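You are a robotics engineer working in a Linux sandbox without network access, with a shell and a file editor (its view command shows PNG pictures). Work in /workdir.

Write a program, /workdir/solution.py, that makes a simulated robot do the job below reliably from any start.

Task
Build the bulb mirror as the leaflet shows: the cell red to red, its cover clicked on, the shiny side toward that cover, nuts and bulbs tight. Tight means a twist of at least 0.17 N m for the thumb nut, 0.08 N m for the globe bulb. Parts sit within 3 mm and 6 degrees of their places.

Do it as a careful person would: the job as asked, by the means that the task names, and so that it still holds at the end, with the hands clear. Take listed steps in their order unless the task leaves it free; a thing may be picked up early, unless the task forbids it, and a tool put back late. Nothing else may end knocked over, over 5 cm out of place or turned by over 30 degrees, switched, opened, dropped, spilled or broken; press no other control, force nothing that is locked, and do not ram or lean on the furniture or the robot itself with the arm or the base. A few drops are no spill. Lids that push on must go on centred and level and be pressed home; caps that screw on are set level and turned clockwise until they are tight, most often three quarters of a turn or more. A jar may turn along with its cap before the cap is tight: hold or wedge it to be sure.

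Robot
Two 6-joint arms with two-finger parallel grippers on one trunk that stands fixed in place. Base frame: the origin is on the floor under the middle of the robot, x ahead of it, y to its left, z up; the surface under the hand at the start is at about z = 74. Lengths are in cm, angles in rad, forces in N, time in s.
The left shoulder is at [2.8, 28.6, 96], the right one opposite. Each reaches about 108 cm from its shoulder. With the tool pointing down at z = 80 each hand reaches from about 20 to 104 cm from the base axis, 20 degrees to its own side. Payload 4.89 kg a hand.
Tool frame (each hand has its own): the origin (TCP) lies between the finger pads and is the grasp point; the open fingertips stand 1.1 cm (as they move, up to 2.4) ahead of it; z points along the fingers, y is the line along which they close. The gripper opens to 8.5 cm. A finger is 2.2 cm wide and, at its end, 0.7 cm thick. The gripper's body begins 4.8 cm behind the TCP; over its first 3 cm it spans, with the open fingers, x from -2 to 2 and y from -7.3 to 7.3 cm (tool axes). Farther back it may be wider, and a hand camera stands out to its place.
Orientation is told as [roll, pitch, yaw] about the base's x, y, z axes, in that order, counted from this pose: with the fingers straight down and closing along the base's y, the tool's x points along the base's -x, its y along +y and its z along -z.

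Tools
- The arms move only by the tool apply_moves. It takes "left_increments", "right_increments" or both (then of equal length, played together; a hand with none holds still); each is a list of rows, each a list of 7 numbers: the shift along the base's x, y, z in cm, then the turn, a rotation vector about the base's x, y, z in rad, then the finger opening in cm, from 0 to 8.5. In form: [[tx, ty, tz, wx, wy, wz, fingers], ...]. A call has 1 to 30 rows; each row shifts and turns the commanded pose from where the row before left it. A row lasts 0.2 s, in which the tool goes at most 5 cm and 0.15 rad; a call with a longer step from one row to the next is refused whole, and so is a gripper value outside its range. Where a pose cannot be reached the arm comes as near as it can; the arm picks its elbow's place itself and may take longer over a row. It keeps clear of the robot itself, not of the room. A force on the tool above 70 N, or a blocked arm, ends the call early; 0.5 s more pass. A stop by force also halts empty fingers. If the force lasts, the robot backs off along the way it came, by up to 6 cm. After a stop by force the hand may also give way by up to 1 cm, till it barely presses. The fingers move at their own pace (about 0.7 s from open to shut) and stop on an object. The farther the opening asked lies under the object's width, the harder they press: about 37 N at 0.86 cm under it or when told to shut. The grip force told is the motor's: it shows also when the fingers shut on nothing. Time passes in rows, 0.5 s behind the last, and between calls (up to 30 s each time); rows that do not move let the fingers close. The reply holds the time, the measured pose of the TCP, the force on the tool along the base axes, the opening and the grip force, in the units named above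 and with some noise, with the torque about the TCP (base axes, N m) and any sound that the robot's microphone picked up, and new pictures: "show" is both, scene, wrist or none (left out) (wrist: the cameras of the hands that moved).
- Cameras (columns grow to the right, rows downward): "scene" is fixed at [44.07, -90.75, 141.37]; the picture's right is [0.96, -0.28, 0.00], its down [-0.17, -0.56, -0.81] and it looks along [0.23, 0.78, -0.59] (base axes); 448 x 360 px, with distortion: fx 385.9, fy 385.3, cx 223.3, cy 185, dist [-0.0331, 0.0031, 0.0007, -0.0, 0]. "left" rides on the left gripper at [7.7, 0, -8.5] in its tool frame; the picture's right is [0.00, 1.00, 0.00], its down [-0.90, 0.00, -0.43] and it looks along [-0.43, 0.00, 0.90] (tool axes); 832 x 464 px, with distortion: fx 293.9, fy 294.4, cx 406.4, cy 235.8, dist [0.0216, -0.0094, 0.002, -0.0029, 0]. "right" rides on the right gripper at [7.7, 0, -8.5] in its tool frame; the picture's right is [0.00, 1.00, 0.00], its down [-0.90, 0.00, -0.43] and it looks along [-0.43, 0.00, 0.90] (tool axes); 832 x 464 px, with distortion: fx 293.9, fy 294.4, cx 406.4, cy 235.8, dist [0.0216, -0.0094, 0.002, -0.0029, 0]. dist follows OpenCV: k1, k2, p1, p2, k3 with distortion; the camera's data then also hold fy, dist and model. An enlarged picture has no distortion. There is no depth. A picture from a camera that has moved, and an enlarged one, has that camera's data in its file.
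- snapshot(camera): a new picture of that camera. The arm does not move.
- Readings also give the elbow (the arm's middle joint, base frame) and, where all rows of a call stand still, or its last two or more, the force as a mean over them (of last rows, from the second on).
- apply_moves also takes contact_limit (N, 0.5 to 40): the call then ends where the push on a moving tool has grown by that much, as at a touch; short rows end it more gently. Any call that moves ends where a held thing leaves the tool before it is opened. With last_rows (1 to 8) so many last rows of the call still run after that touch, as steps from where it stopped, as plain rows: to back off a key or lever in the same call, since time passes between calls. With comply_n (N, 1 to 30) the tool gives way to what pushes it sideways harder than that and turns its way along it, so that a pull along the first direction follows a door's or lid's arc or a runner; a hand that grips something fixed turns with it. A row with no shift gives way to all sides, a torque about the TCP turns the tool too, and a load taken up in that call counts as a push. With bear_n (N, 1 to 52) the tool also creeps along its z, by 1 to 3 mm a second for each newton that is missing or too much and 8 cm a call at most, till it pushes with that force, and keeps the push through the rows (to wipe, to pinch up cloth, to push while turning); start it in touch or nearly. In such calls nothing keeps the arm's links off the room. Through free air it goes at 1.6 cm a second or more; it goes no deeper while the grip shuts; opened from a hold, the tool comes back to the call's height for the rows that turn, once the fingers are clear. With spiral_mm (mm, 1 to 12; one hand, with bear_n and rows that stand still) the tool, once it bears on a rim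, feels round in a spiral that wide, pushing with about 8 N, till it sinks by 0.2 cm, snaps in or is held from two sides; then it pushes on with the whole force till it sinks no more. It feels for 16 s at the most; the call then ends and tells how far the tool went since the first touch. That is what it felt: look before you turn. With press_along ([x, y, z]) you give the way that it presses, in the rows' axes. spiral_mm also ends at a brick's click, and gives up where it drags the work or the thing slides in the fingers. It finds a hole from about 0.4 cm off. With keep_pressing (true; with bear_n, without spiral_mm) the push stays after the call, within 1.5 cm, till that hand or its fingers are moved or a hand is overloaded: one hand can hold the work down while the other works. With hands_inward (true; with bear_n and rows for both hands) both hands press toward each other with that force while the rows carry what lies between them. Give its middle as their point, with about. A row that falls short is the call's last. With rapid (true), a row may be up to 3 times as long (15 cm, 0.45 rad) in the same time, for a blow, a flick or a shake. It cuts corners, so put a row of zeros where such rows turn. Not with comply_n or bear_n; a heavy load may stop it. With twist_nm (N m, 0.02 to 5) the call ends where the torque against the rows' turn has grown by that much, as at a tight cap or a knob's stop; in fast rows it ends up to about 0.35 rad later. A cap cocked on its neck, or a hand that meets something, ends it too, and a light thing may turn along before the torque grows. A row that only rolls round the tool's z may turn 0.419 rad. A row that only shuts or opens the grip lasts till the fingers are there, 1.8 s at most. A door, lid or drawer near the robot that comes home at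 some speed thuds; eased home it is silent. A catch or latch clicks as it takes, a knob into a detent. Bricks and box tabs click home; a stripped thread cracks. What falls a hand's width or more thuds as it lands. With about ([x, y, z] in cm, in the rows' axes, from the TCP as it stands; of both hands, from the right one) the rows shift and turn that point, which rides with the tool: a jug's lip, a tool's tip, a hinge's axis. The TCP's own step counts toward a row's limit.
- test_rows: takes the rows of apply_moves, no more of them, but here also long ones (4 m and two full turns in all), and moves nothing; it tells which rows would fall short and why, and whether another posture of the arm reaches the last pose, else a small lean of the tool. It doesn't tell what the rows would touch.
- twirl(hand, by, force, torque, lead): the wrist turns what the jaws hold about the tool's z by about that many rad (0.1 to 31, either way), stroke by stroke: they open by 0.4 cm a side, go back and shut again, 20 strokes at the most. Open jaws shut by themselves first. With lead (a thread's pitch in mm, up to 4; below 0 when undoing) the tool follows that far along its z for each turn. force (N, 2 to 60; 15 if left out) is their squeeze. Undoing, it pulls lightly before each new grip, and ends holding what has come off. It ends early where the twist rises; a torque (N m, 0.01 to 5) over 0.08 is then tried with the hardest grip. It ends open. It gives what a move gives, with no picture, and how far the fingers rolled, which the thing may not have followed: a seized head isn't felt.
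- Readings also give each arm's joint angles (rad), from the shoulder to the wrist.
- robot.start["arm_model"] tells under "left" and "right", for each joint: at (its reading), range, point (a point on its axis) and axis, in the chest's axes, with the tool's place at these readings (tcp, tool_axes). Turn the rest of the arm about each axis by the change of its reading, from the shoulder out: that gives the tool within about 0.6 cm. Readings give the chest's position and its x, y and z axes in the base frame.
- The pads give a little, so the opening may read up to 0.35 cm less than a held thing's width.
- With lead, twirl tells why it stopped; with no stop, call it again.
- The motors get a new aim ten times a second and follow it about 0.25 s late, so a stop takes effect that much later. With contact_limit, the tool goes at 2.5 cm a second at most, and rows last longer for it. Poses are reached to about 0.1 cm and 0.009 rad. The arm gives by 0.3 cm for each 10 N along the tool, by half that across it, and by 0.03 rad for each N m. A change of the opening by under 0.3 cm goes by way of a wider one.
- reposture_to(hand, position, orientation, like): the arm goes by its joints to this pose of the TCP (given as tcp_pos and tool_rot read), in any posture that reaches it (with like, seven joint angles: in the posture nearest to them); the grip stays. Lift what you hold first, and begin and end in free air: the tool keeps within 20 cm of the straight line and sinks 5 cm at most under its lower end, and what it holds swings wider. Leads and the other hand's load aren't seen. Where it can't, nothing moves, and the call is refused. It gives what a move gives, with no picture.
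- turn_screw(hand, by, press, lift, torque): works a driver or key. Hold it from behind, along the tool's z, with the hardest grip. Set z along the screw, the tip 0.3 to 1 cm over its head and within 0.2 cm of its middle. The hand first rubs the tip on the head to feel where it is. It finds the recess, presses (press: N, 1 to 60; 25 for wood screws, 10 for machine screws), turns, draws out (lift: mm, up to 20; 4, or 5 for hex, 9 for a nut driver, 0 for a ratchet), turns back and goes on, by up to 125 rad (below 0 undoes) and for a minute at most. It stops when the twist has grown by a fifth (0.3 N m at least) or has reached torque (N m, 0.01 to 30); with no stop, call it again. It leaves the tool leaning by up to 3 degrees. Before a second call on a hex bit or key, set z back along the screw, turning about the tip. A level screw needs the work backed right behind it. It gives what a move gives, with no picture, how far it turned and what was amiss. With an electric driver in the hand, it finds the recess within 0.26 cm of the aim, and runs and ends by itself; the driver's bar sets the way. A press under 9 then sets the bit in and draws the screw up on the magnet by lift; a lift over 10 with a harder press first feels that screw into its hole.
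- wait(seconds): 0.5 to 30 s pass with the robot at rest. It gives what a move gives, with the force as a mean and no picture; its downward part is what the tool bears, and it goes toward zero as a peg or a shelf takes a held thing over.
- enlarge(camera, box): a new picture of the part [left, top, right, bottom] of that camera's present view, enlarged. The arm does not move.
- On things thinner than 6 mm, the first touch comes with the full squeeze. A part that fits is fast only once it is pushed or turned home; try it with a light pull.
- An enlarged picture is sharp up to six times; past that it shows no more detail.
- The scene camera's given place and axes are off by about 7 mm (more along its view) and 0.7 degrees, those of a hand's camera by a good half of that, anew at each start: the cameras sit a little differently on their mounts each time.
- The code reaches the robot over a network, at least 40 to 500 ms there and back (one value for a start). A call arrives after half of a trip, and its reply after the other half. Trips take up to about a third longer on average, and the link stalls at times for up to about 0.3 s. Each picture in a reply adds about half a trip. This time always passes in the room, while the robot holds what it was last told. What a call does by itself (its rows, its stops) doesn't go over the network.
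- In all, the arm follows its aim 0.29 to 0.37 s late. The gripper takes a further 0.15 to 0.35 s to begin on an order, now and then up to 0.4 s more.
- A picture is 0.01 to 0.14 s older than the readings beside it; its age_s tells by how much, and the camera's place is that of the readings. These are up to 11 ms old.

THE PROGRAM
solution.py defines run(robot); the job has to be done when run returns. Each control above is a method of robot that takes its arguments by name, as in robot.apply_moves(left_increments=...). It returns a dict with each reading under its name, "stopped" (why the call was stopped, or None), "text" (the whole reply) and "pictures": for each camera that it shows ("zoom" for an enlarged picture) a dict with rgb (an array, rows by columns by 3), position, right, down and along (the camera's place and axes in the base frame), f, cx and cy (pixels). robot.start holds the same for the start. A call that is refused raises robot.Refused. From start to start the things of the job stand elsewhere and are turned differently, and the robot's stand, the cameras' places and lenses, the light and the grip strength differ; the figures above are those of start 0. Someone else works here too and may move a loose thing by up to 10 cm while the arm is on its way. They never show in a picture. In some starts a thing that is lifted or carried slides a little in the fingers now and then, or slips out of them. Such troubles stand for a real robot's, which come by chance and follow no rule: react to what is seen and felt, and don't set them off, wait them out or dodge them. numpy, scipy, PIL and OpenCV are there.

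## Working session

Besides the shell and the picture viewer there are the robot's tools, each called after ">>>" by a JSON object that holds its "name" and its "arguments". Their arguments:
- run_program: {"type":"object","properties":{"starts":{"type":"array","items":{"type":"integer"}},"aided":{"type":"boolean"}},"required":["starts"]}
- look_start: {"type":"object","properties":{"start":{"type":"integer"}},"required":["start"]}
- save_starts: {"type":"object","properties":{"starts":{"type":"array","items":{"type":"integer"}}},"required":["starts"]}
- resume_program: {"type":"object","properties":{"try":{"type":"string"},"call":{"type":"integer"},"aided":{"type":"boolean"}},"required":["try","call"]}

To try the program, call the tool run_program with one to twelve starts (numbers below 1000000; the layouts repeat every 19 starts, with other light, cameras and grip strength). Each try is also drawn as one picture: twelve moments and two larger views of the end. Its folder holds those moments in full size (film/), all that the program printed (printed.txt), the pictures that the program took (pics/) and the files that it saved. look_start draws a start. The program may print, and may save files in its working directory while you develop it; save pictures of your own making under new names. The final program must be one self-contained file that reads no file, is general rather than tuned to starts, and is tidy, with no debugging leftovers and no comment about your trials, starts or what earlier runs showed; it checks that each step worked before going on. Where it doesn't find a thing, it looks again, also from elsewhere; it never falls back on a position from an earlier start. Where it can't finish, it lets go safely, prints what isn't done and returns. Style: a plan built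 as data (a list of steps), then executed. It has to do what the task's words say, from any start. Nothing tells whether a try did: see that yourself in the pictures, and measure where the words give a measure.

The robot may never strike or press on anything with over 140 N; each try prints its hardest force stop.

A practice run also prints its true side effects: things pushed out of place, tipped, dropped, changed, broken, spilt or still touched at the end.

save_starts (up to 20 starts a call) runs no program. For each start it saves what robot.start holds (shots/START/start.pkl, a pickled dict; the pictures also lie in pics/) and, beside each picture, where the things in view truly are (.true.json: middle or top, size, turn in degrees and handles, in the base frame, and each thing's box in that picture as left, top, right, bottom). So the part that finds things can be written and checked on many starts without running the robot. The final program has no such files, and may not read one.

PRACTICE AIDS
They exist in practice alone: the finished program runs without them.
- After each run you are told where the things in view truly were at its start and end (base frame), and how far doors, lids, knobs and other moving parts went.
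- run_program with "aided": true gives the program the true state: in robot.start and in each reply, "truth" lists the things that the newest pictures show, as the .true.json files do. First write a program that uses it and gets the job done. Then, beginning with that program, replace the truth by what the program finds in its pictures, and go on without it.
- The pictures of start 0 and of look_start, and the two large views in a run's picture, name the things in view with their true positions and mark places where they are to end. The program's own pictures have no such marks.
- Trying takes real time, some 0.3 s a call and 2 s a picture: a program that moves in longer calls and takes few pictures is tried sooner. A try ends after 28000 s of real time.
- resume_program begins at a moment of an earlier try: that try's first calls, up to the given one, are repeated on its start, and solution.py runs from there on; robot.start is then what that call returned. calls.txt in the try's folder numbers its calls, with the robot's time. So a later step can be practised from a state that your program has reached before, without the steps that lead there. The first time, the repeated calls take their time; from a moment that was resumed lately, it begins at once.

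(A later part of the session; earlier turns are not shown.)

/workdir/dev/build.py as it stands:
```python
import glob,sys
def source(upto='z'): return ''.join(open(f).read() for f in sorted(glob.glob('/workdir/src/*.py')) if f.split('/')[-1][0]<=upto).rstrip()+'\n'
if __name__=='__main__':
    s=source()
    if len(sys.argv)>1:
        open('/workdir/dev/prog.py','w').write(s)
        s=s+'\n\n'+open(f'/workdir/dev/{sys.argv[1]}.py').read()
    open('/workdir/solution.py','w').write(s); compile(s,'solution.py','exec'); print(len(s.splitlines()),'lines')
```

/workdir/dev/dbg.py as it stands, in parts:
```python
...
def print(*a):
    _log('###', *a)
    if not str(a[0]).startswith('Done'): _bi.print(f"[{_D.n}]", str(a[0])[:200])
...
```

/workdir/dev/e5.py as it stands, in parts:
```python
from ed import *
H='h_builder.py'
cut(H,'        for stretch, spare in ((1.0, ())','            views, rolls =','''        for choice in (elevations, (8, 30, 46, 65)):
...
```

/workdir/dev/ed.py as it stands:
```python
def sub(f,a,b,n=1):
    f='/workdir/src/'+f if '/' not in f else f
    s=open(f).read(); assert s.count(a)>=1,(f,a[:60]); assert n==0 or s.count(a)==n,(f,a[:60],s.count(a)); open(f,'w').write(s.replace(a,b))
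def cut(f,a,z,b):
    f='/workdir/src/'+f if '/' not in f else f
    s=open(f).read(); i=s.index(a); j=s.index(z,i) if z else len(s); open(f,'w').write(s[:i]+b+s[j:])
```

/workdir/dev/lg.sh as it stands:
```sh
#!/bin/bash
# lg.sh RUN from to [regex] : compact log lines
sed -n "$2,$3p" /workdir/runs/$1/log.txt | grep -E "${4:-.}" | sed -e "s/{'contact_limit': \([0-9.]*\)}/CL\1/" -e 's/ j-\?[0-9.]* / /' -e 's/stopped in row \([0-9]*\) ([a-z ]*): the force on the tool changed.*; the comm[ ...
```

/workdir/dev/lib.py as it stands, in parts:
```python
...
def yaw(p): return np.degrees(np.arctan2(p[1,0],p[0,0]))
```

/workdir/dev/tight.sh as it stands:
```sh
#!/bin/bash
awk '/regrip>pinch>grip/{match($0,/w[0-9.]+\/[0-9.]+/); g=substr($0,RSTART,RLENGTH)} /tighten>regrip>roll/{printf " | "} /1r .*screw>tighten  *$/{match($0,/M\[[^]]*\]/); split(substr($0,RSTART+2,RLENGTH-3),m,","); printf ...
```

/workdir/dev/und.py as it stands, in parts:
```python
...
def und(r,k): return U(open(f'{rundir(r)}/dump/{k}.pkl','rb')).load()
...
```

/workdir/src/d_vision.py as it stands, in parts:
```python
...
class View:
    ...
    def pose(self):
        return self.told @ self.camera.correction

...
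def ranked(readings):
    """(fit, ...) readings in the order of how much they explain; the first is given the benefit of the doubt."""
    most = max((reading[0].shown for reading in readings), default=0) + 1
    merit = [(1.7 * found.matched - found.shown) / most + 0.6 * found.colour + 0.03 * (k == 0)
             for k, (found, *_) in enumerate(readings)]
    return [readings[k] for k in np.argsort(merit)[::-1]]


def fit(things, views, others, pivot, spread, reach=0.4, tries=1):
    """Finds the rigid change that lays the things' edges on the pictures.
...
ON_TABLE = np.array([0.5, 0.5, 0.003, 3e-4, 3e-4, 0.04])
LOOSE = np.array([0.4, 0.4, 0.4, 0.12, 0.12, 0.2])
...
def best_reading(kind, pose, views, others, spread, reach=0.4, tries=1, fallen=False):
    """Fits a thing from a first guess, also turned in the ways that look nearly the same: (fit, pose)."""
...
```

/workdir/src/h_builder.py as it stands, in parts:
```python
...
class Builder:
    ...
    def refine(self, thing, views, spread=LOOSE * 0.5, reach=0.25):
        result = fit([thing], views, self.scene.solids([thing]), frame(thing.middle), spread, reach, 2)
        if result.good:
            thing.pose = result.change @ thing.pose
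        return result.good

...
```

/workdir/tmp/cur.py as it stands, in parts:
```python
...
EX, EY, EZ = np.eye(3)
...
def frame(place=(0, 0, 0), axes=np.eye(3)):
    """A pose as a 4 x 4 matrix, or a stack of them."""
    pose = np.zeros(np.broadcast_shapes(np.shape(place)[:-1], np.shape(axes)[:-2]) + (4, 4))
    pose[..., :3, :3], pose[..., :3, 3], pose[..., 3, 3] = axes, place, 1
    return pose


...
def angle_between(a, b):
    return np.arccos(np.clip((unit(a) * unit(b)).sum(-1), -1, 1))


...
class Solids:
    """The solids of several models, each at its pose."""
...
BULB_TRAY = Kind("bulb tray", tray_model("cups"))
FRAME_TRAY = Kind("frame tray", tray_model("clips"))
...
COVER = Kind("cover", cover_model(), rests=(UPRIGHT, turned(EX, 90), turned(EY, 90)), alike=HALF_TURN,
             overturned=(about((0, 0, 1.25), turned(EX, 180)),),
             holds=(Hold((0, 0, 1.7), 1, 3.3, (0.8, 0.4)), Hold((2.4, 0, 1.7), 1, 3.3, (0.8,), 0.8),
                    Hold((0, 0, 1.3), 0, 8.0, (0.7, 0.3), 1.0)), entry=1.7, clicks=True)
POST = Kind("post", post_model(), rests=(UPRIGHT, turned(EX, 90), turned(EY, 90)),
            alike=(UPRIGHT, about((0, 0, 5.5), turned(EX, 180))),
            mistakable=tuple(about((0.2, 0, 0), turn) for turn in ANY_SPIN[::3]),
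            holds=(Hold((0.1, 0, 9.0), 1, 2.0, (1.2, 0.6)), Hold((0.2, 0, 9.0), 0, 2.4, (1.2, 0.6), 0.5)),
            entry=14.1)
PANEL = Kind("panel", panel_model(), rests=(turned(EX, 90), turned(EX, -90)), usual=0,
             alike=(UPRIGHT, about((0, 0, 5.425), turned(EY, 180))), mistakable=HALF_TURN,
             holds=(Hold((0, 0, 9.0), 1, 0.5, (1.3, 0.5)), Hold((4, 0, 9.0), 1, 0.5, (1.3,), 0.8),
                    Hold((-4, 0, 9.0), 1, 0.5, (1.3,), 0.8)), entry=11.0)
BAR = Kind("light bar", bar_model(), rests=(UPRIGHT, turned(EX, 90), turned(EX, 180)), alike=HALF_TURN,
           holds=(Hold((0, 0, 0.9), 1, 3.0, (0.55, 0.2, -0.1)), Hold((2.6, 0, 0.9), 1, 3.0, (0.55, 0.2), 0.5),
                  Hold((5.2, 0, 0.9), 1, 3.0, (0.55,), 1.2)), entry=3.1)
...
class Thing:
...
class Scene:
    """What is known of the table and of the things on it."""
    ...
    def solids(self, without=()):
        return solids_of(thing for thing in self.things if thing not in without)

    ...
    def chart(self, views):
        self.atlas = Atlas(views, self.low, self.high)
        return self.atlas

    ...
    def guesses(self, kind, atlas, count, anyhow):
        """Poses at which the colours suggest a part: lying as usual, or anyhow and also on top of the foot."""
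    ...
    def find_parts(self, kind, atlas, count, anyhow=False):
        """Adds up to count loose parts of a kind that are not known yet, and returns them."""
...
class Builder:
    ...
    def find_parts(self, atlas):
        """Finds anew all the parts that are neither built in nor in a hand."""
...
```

```bash
cd /workdir/dev; export OMP_NUM_THREADS=1 OPENBLAS_NUM_THREADS=1; python - <<'E'
from ed import *
sub('h_builder.py','''        result = fit([thing], views, self.scene.solids([thing]), frame(thing.middle), spread, reach, 2)
''','''        result = max((fit([thing], views, self.scene.solids([thing]), frame(thing.middle), spread, *effort)
                      for effort in ((reach, 2), (0.12, 1))), key=lambda found: found.score)
''')
E
(python fake.py 3 2 8 > /tmp/f1.txt 2>&1 &  python fake.py 0 7 10 > /tmp/f2.txt 2>&1; wait); grep -v "  grasp" /tmp/f1.txt /tmp/f2.txt | cut -c1-200
```

```text
/tmp/f1.txt:===== 3 15
/tmp/f1.txt:  !! room right -0.29 [53.46 -0.36 91.71] ['regrip', 'pinch', 'grip', 'rest']
/tmp/f1.txt:  !! room right -0.28 [ 54.93 -20.3   91.7 ] ['regrip', 'pinch', 'grip', 'rest']
/tmp/f1.txt:end t=1156 calls 600 pics 176 cpu 142
/tmp/f1.txt:===== 2 15
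/tmp/f1.txt:  !! room right -0.28 [62.5 -3.  91.7] ['regrip', 'pinch', 'grip', 'rest']
/tmp/f1.txt:  !! room right -0.28 [62.5  17.   91.71] ['regrip', 'pinch', 'grip', 'rest']
/tmp/f1.txt:end t=1168 calls 610 pics 177 cpu 152
/tmp/f1.txt:===== 8 15
/tmp/f1.txt:  !! room right -0.29 [69.14 -8.78 91.71] ['regrip', 'pinch', 'grip', 'rest']
/tmp/f1.txt:  !! room right -0.29 [63.95 10.54 91.71] ['regrip', 'pinch', 'grip', 'rest']
/tmp/f1.txt:end t=1160 calls 601 pics 176 cpu 144
/tmp/f2.txt:===== 0 15
/tmp/f2.txt:  !! room right -0.29 [ 81.82 -16.53  91.71] ['regrip', 'pinch', 'grip', 'rest']
/tmp/f2.txt:  !! room right -0.28 [78.85  3.24 91.71] ['regrip', 'pinch', 'grip', 'rest']
/tmp/f2.txt:end t=1141 calls 602 pics 175 cpu 164
/tmp/f2.txt:===== 7 15
/tmp/f2.txt:  !! room left -0.29 [68.58  6.61 91.71] ['regrip', 'pinch', 'grip', 'rest']
/tmp/f2.txt:end t=1206 calls 613 pics 175 cpu 165
/tmp/f2.txt:===== 10 15
/tmp/f2.txt:  !! room right -0.29 [45.42  0.48 91.7 ] ['regrip', 'pinch', 'grip', 'rest']
/tmp/f2.txt:  !! room right -0.28 [65.39  1.53 91.7 ] ['regrip', 'pinch', 'grip', 'rest']
/tmp/f2.txt:end t=1154 calls 600 pics 176 cpu 163
```

```bash
cd /workdir; python dev/build.py dbg
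```

```text
2219 lines
```

>>> {"name": "run_program", "arguments": {"starts": [25,26,28,29], "aided": true}}

```text
start 25: the program ran to its end; ended at 259 s after 91 calls; force stops 0; side effects: none; picture: runs/017_start25/film.png
truly, at the start (base frame, cm): mirror foot middle [42.5, 5.7, 82.2], turned 174.0 degrees; grooved post middle [48.3, 39.6, 80.0], turned -171.0 degrees; grooved post middle [50.4, 25.8, 80.0], turned -171.0 degrees; mirror panel middle [56.7, 33.8, 79.9], turned -81.0 degrees; light bar middle [41.3, 47.2, 75.6], turned -160.0 degrees; battery cell middle [41.9, -20.0, 75.4], turned -90.0 degrees; battery cover middle [39.7, -30.6, 75.7], turned -89.0 degrees; thumb nut middle [57.9, -4.0, 74.6], turned 174.0 degrees; thumb nut middle [37.4, -5.4, 74.6], turned 174.0 degrees; globe bulb middle [53.1, -13.2, 76.2], turned 54.0 degrees; globe bulb middle [48.6, -27.3, 76.7], turned 64.0 degrees; globe bulb middle [66.5, -41.8, 76.2], turned -144.0 degrees; frame tray middle [47.6, 32.4, 75.7], turned -81.0 degrees; bulb tray middle [48.5, -26.0, 75.0], turned -90.0 degrees; mirror leaflet middle [75.0, -5.1, 87.3], turned -85.0 degrees
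truly, at the end (base frame, cm): mirror foot middle [42.5, 5.7, 82.2], turned 174.0 degrees; grooved post middle [48.3, 39.6, 80.0], turned -171.0 degrees; grooved post middle [50.4, 25.8, 80.0], turned -171.0 degrees; mirror panel middle [56.7, 33.8, 79.9], turned -81.0 degrees; light bar middle [41.3, 47.2, 75.6], turned -160.0 degrees; battery cell middle [42.4, -20.0, 75.4], turned -91.0 degrees; battery cover middle [40.3, -30.5, 75.7], turned -90.0 degrees; thumb nut middle [57.9, -4.0, 74.6], turned 174.0 degrees; thumb nut middle [37.4, -5.4, 74.6], turned 174.0 degrees; globe bulb middle [53.1, -13.2, 76.2], turned 54.0 degrees; globe bulb middle [49.2, -27.3, 76.7], turned 63.0 degrees; globe bulb middle [66.5, -41.8, 76.2], turned -144.0 degrees; bulb tray middle [49.1, -26.0, 75.0], turned -91.0 degrees; frame tray middle [47.6, 32.4, 75.7], turned -81.0 degrees; mirror leaflet middle [75.0, -5.1, 87.3], turned -85.0 degrees
[47] The cell cannot go in as it lies; it is set down elsewhere first.
[55] At the cell, red end to the red plate: the fingers did not close on the cell as they should.
[57] The cell cannot go in as it lies; it is set down elsewhere first.
[64] At the cell, red end to the red plate: the fingers did not close on the cell as they should.
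[66] The cell cannot go in as it lies; it is set down elsewhere first.
[73] At the cell, red end to the red plate: the fingers did not close on the cell as they should.
[75] The cell cannot go in as it lies; it is set down elsewhere first.
[82] At the cell, red end to the red plate: the fingers did not close on the cell as they should.
[84] The cell cannot go in as it lies; it is set down elsewhere first.
[91] At the cell, red end to the red plate: the fingers did not close on the cell as they should.
114, in run
    builder.perform(step)
    ~~~~~~~~~~~~~~~^^^^^^
  File "solution.py", line 2094, in perform
    self.persist(step.name, lambda: self.mount(step))
    ~~~~~~~~~~~~^^^^^^^^^^^^^^^^^^^^^^^^^^^^^^^^^^^^^
  File "solution.py", line 2076, in persist
    print(f"At {name}: {trouble}.")
    ~~~~~^^^^^^^^^^^^^^^^^^^^^^^^^^
  File "<string>", line 6, in print
RuntimeError: too many troubles

calls 91 robot 259s real 444s cpu 138s built 1

start 26: the program ran to its end; ended at 1504 s after 671 calls; force stops 0; side effects: none; picture: runs/017_start26/film.png
truly, at the start (base frame, cm): mirror foot middle [61.3, 14.1, 82.2], turned -58.0 degrees; grooved post middle [71.0, 49.8, 80.0], turned -173.0 degrees; grooved post middle [72.8, 35.9, 80.0], turned -173.0 degrees; mirror panel middle [79.2, 43.8, 79.9], turned -83.0 degrees; light bar middle [73.8, 57.6, 75.6], turned 180.0 degrees; battery cell middle [61.9, -10.0, 75.4], turned -90.0 degrees; battery cover middle [52.7, -11.3, 75.2], turned 65.0 degrees; thumb nut middle [81.6, 13.5, 74.6], turned 56.0 degrees; thumb nut middle [61.2, -26.6, 75.2], turned -149.0 degrees; globe bulb middle [94.0, -18.1, 76.2], turned 3.0 degrees; globe bulb middle [79.2, 7.7, 76.2], turned -61.0 degrees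; globe bulb middle [76.0, -31.1, 76.2], turned -2.0 degrees; bulb tray middle [68.5, -16.0, 75.0], turned -90.0 degrees; frame tray middle [70.1, 42.6, 75.7], turned -83.0 degrees
truly, at the end (base frame, cm): mirror foot middle [61.0, 13.8, 82.2], turned -60.0 degrees; grooved post middle [57.9, 23.3, 81.7], turned -60.0 degrees; grooved post middle [67.6, 6.3, 81.7], turned 120.0 degrees; mirror panel middle [62.8, 14.8, 81.6], turned -60.0 degrees; light bar middle [62.7, 14.8, 88.8], turned 120.0 degrees; battery cover middle [58.9, 12.6, 77.5], turned 120.0 degrees; thumb nut middle [67.7, 6.1, 89.6], turned 5.0 degrees; thumb nut middle [57.7, 23.4, 89.6], turned -82.0 degrees; globe bulb middle [65.3, 10.3, 91.3], turned -21.0 degrees; globe bulb middle [62.7, 14.8, 91.3], turned -57.0 degrees; globe bulb middle [60.1, 19.4, 91.3], turned 79.0 degrees; frame tray middle [70.2, 42.7, 75.7], turned -83.0 degrees
[345] At the second nut: the nut is not in the fingers any more.
calls 671 robot 1504s real 2572s cpu 362s built 12

start 28: the program ran to its end; ended at 1695 s after 671 calls; force stops 0; side effects: none; picture: runs/017_start28/film.png
truly, at the start (base frame, cm): mirror foot middle [53.7, 3.3, 82.2], turned 159.0 degrees; grooved post middle [62.3, 44.6, 80.0], turned -180.0 degrees; grooved post middle [62.4, 30.6, 80.0], turned -180.0 degrees; mirror panel middle [69.7, 37.6, 79.9], turned -90.0 degrees; light bar middle [61.7, 17.3, 75.6], turned -167.0 degrees; battery cell middle [51.9, -15.0, 75.4], turned -90.0 degrees; battery cover middle [57.8, -23.4, 75.7], turned -30.0 degrees; thumb nut middle [71.2, 9.4, 74.6], turned 34.0 degrees; thumb nut middle [42.9, -22.0, 74.6], turned -151.0 degrees; globe bulb middle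 [76.1, -20.9, 76.2], turned -87.0 degrees; globe bulb middle [57.1, -30.6, 76.7], turned 23.0 degrees; globe bulb middle [58.6, -38.6, 76.2], turned 176.0 degrees; mirror leaflet middle [86.3, 10.9, 87.3], turned -92.0 degrees; frame tray middle [60.5, 37.6, 75.7], turned -90.0 degrees; bulb tray middle [58.5, -21.0, 75.0], turned -90.0 degrees
truly, at the end (base frame, cm): mirror foot middle [53.4, 2.7, 82.2], turned 158.0 degrees; grooved post middle [61.8, -2.7, 81.7], turned 158.0 degrees; grooved post middle [43.5, 4.5, 81.7], turned -22.0 degrees; mirror panel middle [52.6, 0.9, 81.6], turned 159.0 degrees; light bar middle [52.8, 0.9, 88.8], turned 158.0 degrees; battery cover middle [54.3, 5.0, 77.5], turned -22.0 degrees; thumb nut middle [43.4, 4.6, 89.6], turned -17.0 degrees; thumb nut middle [62.0, -2.8, 89.6], turned -153.0 degrees; globe bulb middle [47.9, 2.8, 91.3], turned -75.0 degrees; globe bulb middle [52.8, 0.9, 91.3], turned 68.0 degrees; globe bulb middle [57.6, -1.0, 91.3], turned -158.0 degrees; frame tray middle [60.5, 37.6, 75.7], turned -90.0 degrees; bulb tray middle [58.5, -21.0, 75.0], turned -90.0 degrees
[124] At the first post, groove inward: the right arm was stopped on its way.
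[253] At the first nut: the fingers did not close on the nut as they should.
[256] The nut is not where it was.
calls 671 robot 1695s real 2812s cpu 360s built 12

start 29: the program ran to its end; ended at 1531 s after 667 calls; force stops 0; side effects: none; picture: runs/017_start29/film.png
truly, at the start (base frame, cm): mirror foot middle [55.3, 3.0, 82.2], turned -177.0 degrees; grooved post middle [60.9, 35.5, 80.0], turned -177.0 degrees; grooved post middle [61.6, 21.6, 80.0], turned -177.0 degrees; mirror panel middle [68.7, 28.9, 79.9], turned -87.0 degrees; light bar middle [48.5, 28.8, 76.6], turned 131.0 degrees; battery cell middle [51.9, -20.0, 75.4], turned -90.0 degrees; battery cover middle [60.4, -8.7, 75.2], turned -63.0 degrees; thumb nut middle [78.1, -28.3, 74.6], turned 168.0 degrees; thumb nut middle [43.3, -13.7, 74.6], turned -65.0 degrees; globe bulb middle [74.7, -20.0, 76.2], turned 108.0 degrees; globe bulb middle [52.2, -10.6, 76.2], turned 54.0 degrees; globe bulb middle [50.3, -38.9, 76.2], turned 98.0 degrees; bulb tray middle [58.5, -26.0, 75.0], turned -90.0 degrees; frame tray middle [59.5, 28.4, 75.7], turned -87.0 degrees; mirror leaflet middle [84.6, 5.5, 87.3], turned -89.0 degrees
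truly, at the end (base frame, cm): mirror foot middle [55.3, 2.2, 82.2], turned 180.0 degrees; grooved post middle [65.1, 0.1, 81.7], turned 180.0 degrees; grooved post middle [45.4, 0.3, 81.7], turned 0.0 degrees; mirror panel middle [55.3, 0.3, 81.6], turned 180.0 degrees; light bar middle [55.3, 0.2, 88.8], turned 180.0 degrees; battery cover middle [55.3, 4.6, 77.5], turned -1.0 degrees; thumb nut middle [65.3, 0.1, 89.6], turned 161.0 degrees; thumb nut middle [45.3, 0.2, 89.6], turned -74.0 degrees; globe bulb middle [50.1, 0.3, 91.3], turned 141.0 degrees; globe bulb middle [55.3, 0.2, 91.3], turned 55.0 degrees; globe bulb middle [60.5, 0.2, 91.3], turned 147.0 degrees; frame tray middle [59.5, 28.4, 75.7], turned -87.0 degrees; bulb tray middle [58.5, -26.0, 75.0], turned -90.0 degrees
[215] The light bar is not where it was.
calls 667 robot 1531s real 2595s cpu 353s built 12
```

```bash
cd /workdir; grep -n "GRASP" runs/017_start25/log.txt | head -3 | cut -c1-150; dev/lg.sh 017_start25 18 36 . 150;  awk '/^4[5-9] |^5[0-5] |FIT|GRASP|###/' runs/017_start25/log.txt | sed -n '1,22p' | cut -c1-200
```

```text
97:  GRASP35 cell None
99:  GRASP36 cell right cost 1.26 hold1 open 3.3 lean 0.01/0.00
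116:  GRASP42 cell None
  SURVEY2 33s
     leaflet at [80.76 -4.4  82.99] yaw -84.8 tilt 30.0 TRUE d[-5.76 -0.7   4.31] yaw -85.0 tilt 0
     frame tray at [ 48.66 -26.1   75.75] yaw -90.0 tilt 0.0 TRUE d[-1.06 58.5  -0.05] yaw -81.0 tilt 0
     frame tray at [47.87 32.26 75.75] yaw -81.1 tilt 0.0 TRUE d[-0.27  0.14 -0.05] yaw -81.0 tilt 0
     foot at [42.61  5.83 82.15] yaw 174.1 tilt 0.0 TRUE d[-0.11 -0.13  0.05] yaw 174.0 tilt 0
     cover at [ 39.79 -30.43  75.83] yaw 90.4 tilt 0.4 TRUE d[-0.09 -0.17 -0.13] yaw -89.0 tilt 0
     panel at [56.7  33.95 80.14] yaw -80.9 tilt 0.4 TRUE d[ 0.   -0.15 -0.24] yaw -81.0 tilt 0
     post at [50.54 25.93 80.03] yaw -170.8 tilt 0.2 TRUE d[-0.14 -0.13 -0.03] yaw -171.0 tilt 0
     post at [48.38 39.7  80.08] yaw -171.5 tilt 0.3 TRUE d[-0.08 -0.1  -0.08] yaw -171.0 tilt 0
     light bar at [41.36 47.37 75.72] yaw 20.2 tilt 2.2 TRUE d[-0.06 -0.17 -0.12] yaw -160.0 tilt 0
     cell at [ 41.98 -19.79  75.34] yaw 91.2 tilt 90.0 TRUE d[-0.08 -0.21  0.06] yaw -90.0 tilt 11
     bulb at [ 53.16 -13.02  76.26] yaw -0.0 tilt 0.0 TRUE d[-0.06 -0.18 -0.06] yaw 54.0 tilt 0
     bulb at [ 66.54 -41.58  76.38] yaw 0.0 tilt 0.0 TRUE d[-0.04 -0.22 -0.18] yaw -144.0 tilt 0
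     bulb at [ 48.71 -27.16  76.77] yaw 0.0 tilt 0.0 TRUE d[-0.11 -0.14 -0.07] yaw 64.0 tilt 0
     nut at [58.01 -3.81 74.63] yaw -0.0 tilt 3.1 TRUE d[-0.11 -0.19 -0.03] yaw 174.0 tilt 0
     nut at [37.51 -5.33 74.56] yaw 0.1 tilt 3.3 TRUE d[-0.11 -0.07  0.04] yaw 174.0 tilt 0
17 t59 l 18r  [43.28,2.36,104.88] e0.09/0.002 F[1.3,0.1,1.2] M[-0.02,-0.03,-0.02] w8.51/0.1 views_around_foot>travel>follow  
18 l enlarge [276,105,545,263] first_look>views_around_foot>look
19 t63 l 14r  [33.54,2.57,103.09] e0.09/0.006 F[-0.2,0.5,-0.5] M[0.01,-0.02,-0.01] w8.51/0.0 views_around_foot>travel>follow  
45 r enlarge [263, 199, 519, 298] first_look>views_around_foot>look
  FIT4 leaflet 8v e0.57(117) c0.89 moved 0.20/0.4 at [80.58 -4.4  82.99] yaw -85.1 tilt 30.0 TRUE d[-5.58 -0.7   4.31] yaw -85.0 tilt 0 first_look>refine>fit
  FIT5 leaflet 8v e0.57(117) c0.89 moved 0.20/0.4 at [80.58 -4.4  82.99] yaw -85.1 tilt 30.0 TRUE d[-5.58 -0.7   4.31] yaw -85.0 tilt 0 first_look>refine>fit
  FIT6 frame tray 8v e0.68(90) c0.96 moved 0.31/0.2 at [ 48.39 -25.96  75.75] yaw -89.9 tilt 0.0 TRUE d[-0.79 58.36 -0.05] yaw -81.0 tilt 0 first_look>refine>fit
  FIT7 frame tray 8v e0.59(92) c0.95 moved 0.12/0.5 at [ 48.68 -25.98  75.75] yaw -89.5 tilt 0.0 TRUE d[-1.08 58.38 -0.05] yaw -81.0 tilt 0 first_look>refine>fit
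  FIT8 frame tray 8v e0.83(112) c0.99 moved 0.38/0.0 at [47.57 32.5  75.75] yaw -81.1 tilt 0.0 TRUE d[ 0.03 -0.1  -0.05] yaw -81.0 tilt 0 first_look>refine>fit
  FIT9 frame tray 8v e0.84(112) c0.99 moved 0.37/0.1 at [47.58 32.5  75.75] yaw -81.2 tilt 0.0 TRUE d[ 0.02 -0.1  -0.05] yaw -81.0 tilt 0 first_look>refine>fit
  FIT10 cover 8v e0.68(137) c0.99 moved 0.20/0.5 at [ 39.62 -30.54  75.81] yaw 90.5 tilt 0.8 TRUE d[ 0.08 -0.06 -0.11] yaw -89.0 tilt 0 first_look>refine>fit
  FIT11 cover 8v e0.68(137) c0.99 moved 0.20/0.5 at [ 39.62 -30.54  75.81] yaw 90.5 tilt 0.7 TRUE d[ 0.08 -0.06 -0.11] yaw -89.0 tilt 0 first_look>refine>fit
  FIT12 panel 8v e0.84(201) c0.95 moved 0.13/1.0 at [56.75 33.83 80.12] yaw -81.3 tilt 0.5 TRUE d[-0.05 -0.03 -0.22] yaw -81.0 tilt 0 first_look>refine>fit
  FIT13 panel 8v e0.84(201) c0.95 moved 0.12/1.0 at [56.76 33.84 80.13] yaw -81.3 tilt 0.5 TRUE d[-0.06 -0.04 -0.23] yaw -81.0 tilt 0 first_look>refine>fit
  FIT14 post 8v e0.85(172) c0.99 moved 0.14/2.3 at [50.46 25.82 79.99] yaw -168.7 tilt 0.7 TRUE d[-0.06 -0.02  0.01] yaw -171.0 tilt 0 first_look>refine>fit
  FIT15 post 8v e0.86(172) c0.99 moved 0.14/2.4 at [50.46 25.82 79.99] yaw -168.5 tilt 0.7 TRUE d[-0.06 -0.02  0.01] yaw -171.0 tilt 0 first_look>refine>fit
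  FIT16 post 8v e0.83(154) c0.98 moved 0.19/0.4 at [48.34 39.54 80.  ] yaw -171.2 tilt 0.4 TRUE d[-0.04  0.06  0.  ] yaw -171.0 tilt 0 first_look>refine>fit
  FIT17 post 8v e0.84(154) c0.98 moved 0.19/0.4 at [48.34 39.54 80.  ] yaw -171.2 tilt 0.4 TRUE d[-0.04  0.06  0.  ] yaw -171.0 tilt 0 first_look>refine>fit
  FIT18 light bar 8v e0.84(208) c0.91 moved 0.16/0.6 at [41.36 47.21 75.7 ] yaw 20.5 tilt 2.0 TRUE d[-0.06 -0.01 -0.1 ] yaw -160.0 tilt 0 first_look>refine>fit
  FIT19 light bar 8v e0.85(208) c0.91 moved 0.16/0.7 at [41.36 47.21 75.69] yaw 20.4 tilt 1.6 TRUE d[-0.06 -0.01 -0.09] yaw -160.0 tilt 0 first_look>refine>fit
  FIT20 cell 8v e0.93(56) c0.93 moved 0.18/0.2 at [ 41.85 -19.91  75.32] yaw -90.4 tilt 89.9 TRUE d[ 0.05 -0.09  0.08] yaw -90.0 tilt 11 first_look>refine>fit
  FIT21 cell 8v e0.93(56) c0.93 moved 0.18/0.2 at [ 41.85 -19.91  75.32] yaw -90.4 tilt 89.9 TRUE d[ 0.05 -0.09  0.08] yaw -90.0 tilt 11 first_look>refine>fit
  FIT22 bulb 8v e0.79(126) c0.90 moved 0.20/2.4 at [ 52.99 -13.15  76.27] yaw 0.0 tilt 2.4 TRUE d[ 0.11 -0.05 -0.07] yaw 54.0 tilt 0 first_look>refine>fit
  FIT23 bulb 8v e0.79(124) c0.90 moved 0.19/1.8 at [ 53.   -13.12  76.27] yaw 0.1 tilt 1.8 TRUE d[ 0.1  -0.08 -0.07] yaw 54.0 tilt 0 first_look>refine>fit
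  FIT24 bulb 8v e0.78(113) c0.89 moved 0.24/7.1 at [ 66.31 -41.65  76.39] yaw 0.2 tilt 7.1 TRUE d[ 0.19 -0.15 -0.19] yaw -144.0 tilt 0 first_look>refine>fit
```

```bash
cd /workdir; for r in 26 28 29; do echo "== $r"; dev/tight.sh 017_start$r; done; grep -n -B7 -A3 "### At" runs/017_start28/log.txt | sed -e 's/, /,/g' | cut -c1-200
```

```text
== 26
 | 4 10 9 18 16 14 10 -1 -5 18 20 27 28 (w2.6/41.0) nut.
 | 6 6 15 16 19 20 25 32 (w2.59/40.7) nut.
 | 10 8 13 15 (w2.75/21.8) bulb.
 | 7 12 12 19 (w2.78/22.1) bulb.
 | 8 15 13 16 (w2.75/22.0) bulb.
== 28
 | 9 11 12 12 19 17 7 11 8 0 -4 14 11 23 25 27 26 (w2.55/20.5) nut.
 | 6 9 14 18 22 23 31 (w2.43/20.0) nut.
 | 10 10 12 16 (w2.77/18.1) bulb.
 | 11 10 15 14 (w2.77/16.0) bulb.
 | 11 12 17 11 (w2.75/18.6) bulb.
== 29
 | 7 3 -7 9 14 15 19 17 22 32 33 (w2.57/41.0) nut.
 | 8 13 6 18 21 27 32 (w2.42/41.6) nut.
 | 14 16 15 16 (w2.76/12.3) bulb.
 | 11 10 10 13 17 (w2.75/11.0) bulb.
 | 11 14 11 12 (w2.74/12.0) bulb.
205-118 t313 r 20r  [47.95,-41.89,108.06] e0.13/0.004 F[0.2,-1.1,-0.4] M[0.01,-0.05,0.0] w4.14/0.0 j0.948 park>leave>follow  
206-119 t320 l 30r  [45.78,7.97,103.26] e0.09/0.003 F[0.3,0.2,-0.9] M[0.02,-0.04,-0.01] w2.01/20.5 j-2.634 insert>travel>follow  
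207-120 t322 l 5r  [43.42,5.11,103.19] e0.15/0.004 F[-0.6,-0.1,1.1] M[0.0,0.01,-0.02] w2.01/20.7 j-2.974 insert>travel>follow  
208-121 l enlarge [331,204,470,378] insert>measure_load>look
209-122 t325 r 3r  [47.95,-41.87,108.06] e0.02/0.004 F[-0.3,1.0,0.6] M[0.0,0.01,-0.01] w8.47/0.1 j0.948 measure_load>vantage>grip  
210-123 t332 r 17r  [12.46,-0.22,121.35] e7.50/0.130 F[0.2,-0.6,0.4] M[-0.02,0.0,0.04] w8.47/0.1 j1.482 vantage>travel>follow  
211-124 t334 r 0r {'seconds': 1} [12.48,-0.26,121.35] e7.55/0.132 F[0.1,-0.2,0.1] M[0.03,-0.01,-0.03] w8.47/0.1 j1.48 vantage>travel>follow  
212:### At the first post,groove inward: the right arm was stopped on its way.
213-125 t335 l 3r  [43.49,5.01,103.28] e0.03/0.004 F[0.9,0.0,-0.9] M[-0.03,0.01,-0.01] w2.01/21.1 j-2.972 insert>travel>follow  
214-126 l enlarge [331,204,470,378] insert>measure_load>look
215-127 r enlarge [378,188,516,284] insert>measure_load>look
--
403-  FIT100 nut 2v e0.92(116) c0.97 moved 0.11/0.6 at [ 42.9  -21.99  74.65] yaw -0.3 tilt 0.0 TRUE d[ 0.   -0.01 -0.05] yaw -151.0 tilt 0 take_hold>refine>fit
404-  FIT101 nut 2v e0.93(116) c0.97 moved 0.11/0.6 at [ 42.9  -21.99  74.65] yaw -0.3 tilt 0.0 TRUE d[ 0.   -0.01 -0.05] yaw -151.0 tilt 0 take_hold>refine>fit
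405-249 t620 r 2r  [42.83,-22.03,81.23] e0.09/0.002 F[0.0,0.0,0.1] M[0.0,-0.07,-0.01] w3.95/0.0 j-0.084 fetch>take_hold  
406-250 t622 r 10r {'contact_limit': 6} [42.91,-22.1,76.68] e0.14/0.002 F[1.5,0.9,-0.3] M[-0.02,-0.01,0.01] w3.95/0.0 j-0.086 fetch>take_hold  
407-251 t625 r 3r  [42.91,-22.1,76.69] e0.02/0.002 F[0.3,-0.2,0.7] M[-0.01,-0.01,-0.01] w0.0/17.4 j-0.086 take_hold>pinch>grip  
408-252 t627 r 3r  [42.91,-22.1,76.69] e0.01/0.002 F[-1.0,0.8,-0.3] M[0.04,0.03,-0.03] w3.99/0.1 j-0.086 fetch>take_hold>grip  
409-253 t629 r 4r  [42.9,-22.23,82.72] e0.14/0.002 F[-0.3,0.1,0.1] M[0.02,0.01,0.0] w3.99/0.0 j-0.089 fetch>take_hold  
410:### At the first nut: the fingers did not close on the nut as they should.
411-254 t631 r 3r  [42.9,-22.22,82.72] e0.00/0.002 F[0.3,-0.2,0.4] M[-0.01,-0.03,-0.02] w8.51/0.1 j-0.089 inspect>vantage>grip  
412-255 t637 r 21r  [41.02,-18.91,82.67] e0.13/0.003 F[-0.2,0.3,0.3] M[0.02,0.01,-0.02] w8.51/0.0 j1.67 vantage>travel>follow  
413-256 r enlarge [338,163,477,240] choose_part>inspect>look
```

```bash
cd /workdir; sed -n 92,114p runs/017_start25/log.txt | sed -e 's/, /,/g' | cut -c1-180; grep -h -E "^     (frame|bulb) tray" runs/01[567]*/log.txt | awk '{print $1,$2}' | paste - - | sort | uniq -c; cd dev; export OMP_NUM_THREADS=1 OPENBLAS_NUM_THREADS=1; cat > t_tray.py <<'E'
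from und import *
for R in sys.argv[1:]:
    d=und(R,2); S=Scene(); S.low,S.high=d['low'],d['high']; o=R
    for t in d['furniture'][1:]:
        rd=[(*best_reading(k,t.pose,d['views'],Solids([]),ON_TABLE,1.0),k) for k in (BULB_TRAY,FRAME_TRAY)]
        o+=f' | y{t.pose[1,3]:.0f} '+' '.join(f'{r.matched:.0f}/{r.shown:.0f}' for r,_,_ in rd)+' '+ranked(rd)[0][2].name
    print(o)
E
python t_tray.py 017_start25 017_start26 017_start28 017_start29 016_start20 016_start22 016_start23 016_start24 015_start19 015_start21 015_start27 015_start32
```

```text
46 t121 r 19r  [48.3,-14.46,86.68] e0.06/0.003 F[-0.5,0.9,1.5] M[-0.03,-0.03,-0.01] w8.51/0.0 j2.89 vantage>travel>follow  
47 r enlarge [333,158,471,244] choose_part>inspect>look
  FIT32 cell 1v e0.92(71) c0.72 moved 0.19/2.3 at [ 41.98 -19.89  75.46] yaw 87.9 tilt 91.4 TRUE d[-0.08 -0.11 -0.06] yaw -90.0 tilt 11 inspect>best_reading>fit
  FIT33 cell 9v e0.95(125) c0.91 moved 0.17/1.6 at [ 41.87 -19.97  75.36] yaw 85.6 tilt 90.3 TRUE d[ 0.03 -0.03  0.04] yaw -90.0 tilt 11 inspect>refine>fit
  FIT34 cell 9v e0.95(125) c0.91 moved 0.17/1.6 at [ 41.87 -19.97  75.36] yaw 85.6 tilt 90.3 TRUE d[ 0.03 -0.03  0.04] yaw -90.0 tilt 11 inspect>refine>fit
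  GRASP35 cell None
### The cell cannot go in as it lies; it is set down elsewhere first.
  GRASP36 cell right cost 1.26 hold1 open 3.3 lean 0.01/0.00
48 t141 r 30r  [43.7,-19.16,93.84] e0.12/0.005 F[0.9,-0.5,-0.4] M[-0.03,-0.02,0.01] w3.28/0.1 j-0.134 take_hold>travel>follow  
49 t145 r 17r  [41.76,-21.0,83.23] e0.13/0.002 F[0.0,0.4,-0.3] M[0.01,-0.03,-0.02] w3.28/0.1 j-1.363 take_hold>travel>follow  
50 r enlarge [331,177,470,315] fetch>take_hold>look
  FIT37 cell 2v e0.95(134) c0.80 moved 0.04/0.8 at [ 41.86 -19.93  75.35] yaw -84.6 tilt 89.8 TRUE d[ 0.04 -0.07  0.05] yaw -90.0 tilt 11 take_hold>refine>fit
  FIT38 cell 2v e0.95(134) c0.80 moved 0.04/0.8 at [ 41.86 -19.93  75.35] yaw -84.5 tilt 89.8 TRUE d[ 0.04 -0.07  0.05] yaw -90.0 tilt 11 take_hold>refine>fit
51 t146 r 2r  [41.79,-20.83,81.74] e0.07/0.003 F[-1.2,0.1,-0.3] M[-0.02,-0.03,-0.03] w3.28/0.0 j-1.36 fetch>take_hold  
52 t150 r 11r {'contact_limit': 6} [41.82,-20.8,77.27] e0.06/0.003 F[-0.4,-0.1,0.4] M[-0.01,-0.01,-0.01] w3.28/0.1 j-1.36 fetch>take_hold  
53 t151 r 3r  [41.8,-20.8,77.25] e0.03/0.005 F[-1.5,1.4,0.7] M[0.08,-0.09,-0.08] w2.54/23.2 j-1.358 take_hold>pinch>grip  
54 t153 r 3r  [41.81,-20.79,77.25] e0.01/0.005 F[-0.6,0.4,0.5] M[-0.01,0.0,0.0] w3.32/0.0 j-1.358 fetch>take_hold>grip  
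55 t155 r 4r  [41.78,-20.81,83.2] e0.07/0.003 F[-0.9,0.8,-0.3] M[0.0,-0.03,0.01] w3.32/0.1 j-1.36 fetch>take_hold  
### At the cell,red end to the red plate: the fingers did not close on the cell as they should.
56 t156 r 3r  [41.78,-20.81,83.19] e0.01/0.005 F[0.3,-0.7,-0.2] M[0.02,-0.01,-0.01] w8.51/0.1 j-1.36 inspect>vantage>grip  
57 r enlarge [331,176,470,315] choose_part>inspect>look
  FIT39 cell 1v e0.94(67) c0.73 moved 0.09/0.3 at [ 41.95 -19.92  75.37] yaw 30.5 tilt 90.0 TRUE d[ 0.05 -0.08  0.03] yaw -90.0 tilt 11 inspect>best_reading>fit
  FIT40 cell 1v e0.94(67) c0.73 moved 0.00/0.0 at [ 41.95 -19.92  75.37] yaw 30.0 tilt 90.0 TRUE d[ 0.05 -0.08  0.03] yaw -90.0 tilt 11 inspect>refine>fit
     15 bulb tray	frame tray
      3 frame tray	bulb tray
      1 frame tray	frame tray
017_start25 | y-26 224/290 68/106 bulb tray | y32 101/290 97/112 frame tray
017_start26 | y-16 172/258 85/176 bulb tray | y42 96/216 106/145 frame tray
017_start28 | y-21 220/282 96/176 bulb tray | y38 97/248 138/171 frame tray
017_start29 | y-27 216/266 74/161 bulb tray | y28 119/263 139/187 frame tray
016_start20 | y-23 152/238 74/158 bulb tray | y28 107/262 123/180 frame tray
016_start22 | y-36 201/269 62/99 bulb tray | y22 107/305 99/125 frame tray
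016_start23 | y-26 204/257 75/172 bulb tray | y29 123/290 125/170 frame tray
016_start24 | y-21 232/295 83/129 bulb tray | y35 91/278 99/123 frame tray
015_start19 | y-36 171/221 78/149 bulb tray | y23 100/256 134/166 frame tray
015_start21 | y-24 195/263 84/179 bulb tray | y39 108/255 101/172 frame tray
015_start27 | y-26 207/275 71/179 bulb tray | y33 111/253 109/161 frame tray
015_start32 | y-15 229/299 89/193 bulb tray | y42 98/239 108/143 frame tray
```

```bash
cd /workdir; grep -n -B9 -A32 "### At" runs/017_start26/log.txt | grep -v -E "overview|^[0-9]+-     (leaf|bulb|frame|cell|cover|post|panel|light|foot)" | sed -e 's/, /,/g' | cut -c1-190; grep -n -E "light bar.*TRUE" runs/017_start29/log.txt | head -8 | cut -c1-190
```

```text
518-339 t724 r 30r  [60.91,-24.73,90.32] e0.14/0.006 F[0.1,-0.2,0.5] M[-0.01,-0.01,-0.03] w4.0/0.1 j1.466 take_hold>travel>follow  
519-340 t726 r 4r  [60.88,-24.75,82.99] e0.12/0.008 F[-0.3,0.0,0.4] M[0.0,0.0,0.0] w4.0/0.1 j1.466 take_hold>travel>follow  
520-341 r enlarge [334,193,473,271] fetch>take_hold>look
521-  FIT120 nut 2v e0.94(109) c0.97 moved 0.04/0.6 at [ 61.21 -26.61  75.15] yaw 0.1 tilt 2.9 TRUE d[-0.01  0.01  0.05] yaw -149.0 tilt 3 take_hold>refine>fit
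522-  FIT121 nut 2v e0.94(109) c0.97 moved 0.04/0.6 at [ 61.21 -26.61  75.15] yaw 0.1 tilt 2.9 TRUE d[-0.01  0.01  0.05] yaw -149.0 tilt 3 take_hold>refine>fit
523-342 t727 r 2r  [60.9,-25.14,81.71] e0.13/0.009 F[0.3,0.1,-0.5] M[0.0,-0.01,0.01] w4.0/0.0 j1.456 fetch>take_hold  
524-343 t730 r 11r {'contact_limit': 6} [61.08,-26.15,77.27] e0.07/0.009 F[0.1,0.9,0.0] M[-0.02,-0.01,0.02] w4.0/0.0 j1.436 fetch>take_hold  
525-344 t732 r 3r  [61.08,-26.15,77.27] e0.01/0.009 F[-0.2,0.0,0.5] M[-0.03,0.02,-0.01] w2.55/40.9 j1.436 take_hold>pinch>grip  
526-345 t734 r 5r {'contact_limit': 15} [61.11,-26.16,78.8] e0.05/0.009 F[0.6,-0.1,-0.4] M[-0.02,-0.01,-0.01] w0.0/33.1 j1.436 fetch>lift  
527:### At the second nut: the nut is not in the fingers any more.
547-  SURVEY122 24s
558-     nut at [67.72  6.21 89.61] yaw -59.5 tilt 0.0 TRUE d[-0.02 -0.01 -0.01] yaw 6.0 tilt 0
33:     light bar at [48.63 28.81 75.21] yaw 130.8 tilt 175.9 TRUE d[-0.13 -0.01  1.39] yaw 131.0 tilt 4
91:  FIT30 light bar 8v e0.87(142) c0.65 moved 0.08/0.3 at [48.61 28.73 75.2 ] yaw 130.9 tilt 175.6 TRUE d[-0.11  0.07  1.4 ] yaw 131.0 tilt 4 first_look>refine>fit
92:  FIT31 light bar 8v e0.87(142) c0.65 moved 0.08/0.3 at [48.61 28.73 75.2 ] yaw 130.9 tilt 175.6 TRUE d[-0.11  0.07  1.4 ] yaw 131.0 tilt 4 first_look>refine>fit
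347:  FIT84 light bar 1v e0.92(116) c0.12 moved 0.14/0.2 at [48.54 28.77 75.08] yaw 130.8 tilt 175.8 TRUE d[-0.04  0.03  1.52] yaw 131.0 tilt 4 inspect>best_reading>fit
377:     light bar at [48.48 28.71 76.61] yaw -49.1 tilt 3.4 TRUE d[ 0.02  0.09 -0.01] yaw 131.0 tilt 4
385:  FIT86 light bar 1v e0.97(218) c0.65 moved 0.17/1.3 at [48.41 28.81 76.49] yaw -49.2 tilt 4.0 TRUE d[ 0.09 -0.01  0.11] yaw 131.0 tilt 4 inspect>best_reading>fit
386:  FIT87 light bar 9v e0.90(450) c0.84 moved 0.14/0.2 at [48.48 28.74 76.57] yaw -49.1 tilt 4.1 TRUE d[0.02 0.06 0.03] yaw 131.0 tilt 4 inspect>refine>fit
387:  FIT88 light bar 9v e0.90(450) c0.84 moved 0.14/0.2 at [48.48 28.74 76.57] yaw -49.1 tilt 4.1 TRUE d[0.02 0.06 0.03] yaw 131.0 tilt 4 inspect>refine>fit
```

```bash
cd /workdir/dev; export OMP_NUM_THREADS=1 OPENBLAS_NUM_THREADS=1; cat > t_surv.py <<'E'
from und import *
def scene(R,k):
    d=und(R,k); S=Scene(); S.low,S.high=d['low'],d['high']; S.furniture,S.built=d['furniture'],d['built']; return S,S.chart(d['views']),d
if __name__=='__main__':
  for R in ('017_start29','016_start24'):
    S,A,d=scene(R,2)
    for kind in (COVER,PANEL,POST): S.find_parts(kind,A,d['missing'][kind] if 0 else 1+(kind is POST))
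    for anyhow in (False,True):
        for p in S.guesses(BAR,A,1,anyhow)[:5]:
            r,q=best_reading(BAR,p,A.views,S.solids(),LOOSE,.6,5); print(R,anyhow,Thing(BAR,p).middle,round(yaw(p)),round(p[2,2]),'->',Thing(BAR,q).middle,round(yaw(q)),np.degrees(angle_between(q[:3,2],EZ)).round(),f'{r.edges:.2f}({r.shown:.0f}) {r.colour:.2f}')
E
python t_surv.py
```

```text
017_start29 False [49.   28.5  76.37] -50 1 -> [48.94 29.11 75.83] -52 10.0 0.72(273) 0.81
017_start29 False [47.5  30.   76.37] -50 1 -> [48.04 30.16 75.64] -52 10.0 0.48(258) 0.68
017_start29 False [52.   24.5  76.37] -55 1 -> [51.92 24.87 76.38] -52 12.0 0.51(315) 0.37
017_start29 True [48.5  29.   75.83] 130 -1 -> [48.65 28.81 74.94] 131 176.0 0.87(137) 0.64
017_start29 True [49.   28.5  76.37] -50 1 -> [48.94 29.11 75.83] -52 10.0 0.72(273) 0.81
017_start29 True [48.5 29.  76. ] 130 0 -> [48.84 29.09 75.69] 131 86.0 0.56(198) 0.71
017_start29 True [47.5  30.   76.37] -50 1 -> [48.04 30.16 75.64] -52 10.0 0.48(258) 0.68
017_start29 True [51.5 25.5 76. ] 130 0 -> [51.7  25.62 76.02] 132 85.0 0.44(226) 0.36
016_start24 False [41.5  29.   75.87] 115 1 -> [41.76 28.78 76.22] 114 9.0 0.73(212) 0.85
016_start24 False [43.5  24.5  76.37] 115 1 -> [43.88 24.08 76.8 ] 117 7.0 0.44(219) 0.47
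016_start24 False [42.   27.   75.87] -65 1 -> [41.88 27.35 75.89] -65 7.0 0.48(201) 0.50
016_start24 True [41.5  29.   75.87] 115 1 -> [41.76 28.78 76.22] 114 9.0 0.73(212) 0.85
016_start24 True [41.5 28.5 75.5] 115 0 -> [41.83 28.71 75.65] 115 93.0 0.58(122) 0.68
016_start24 True [42.   29.   75.33] 115 -1 -> [41.74 28.7  75.2 ] 115 175.0 0.73(110) 0.63
016_start24 True [43.5  24.5  76.37] 115 1 -> [43.88 24.08 76.8 ] 117 7.0 0.44(219) 0.47
016_start24 True [41.5 30.5 75.5] -65 0 -> [41.69 30.44 75.52] -66 99.0 0.42(137) 0.67
```

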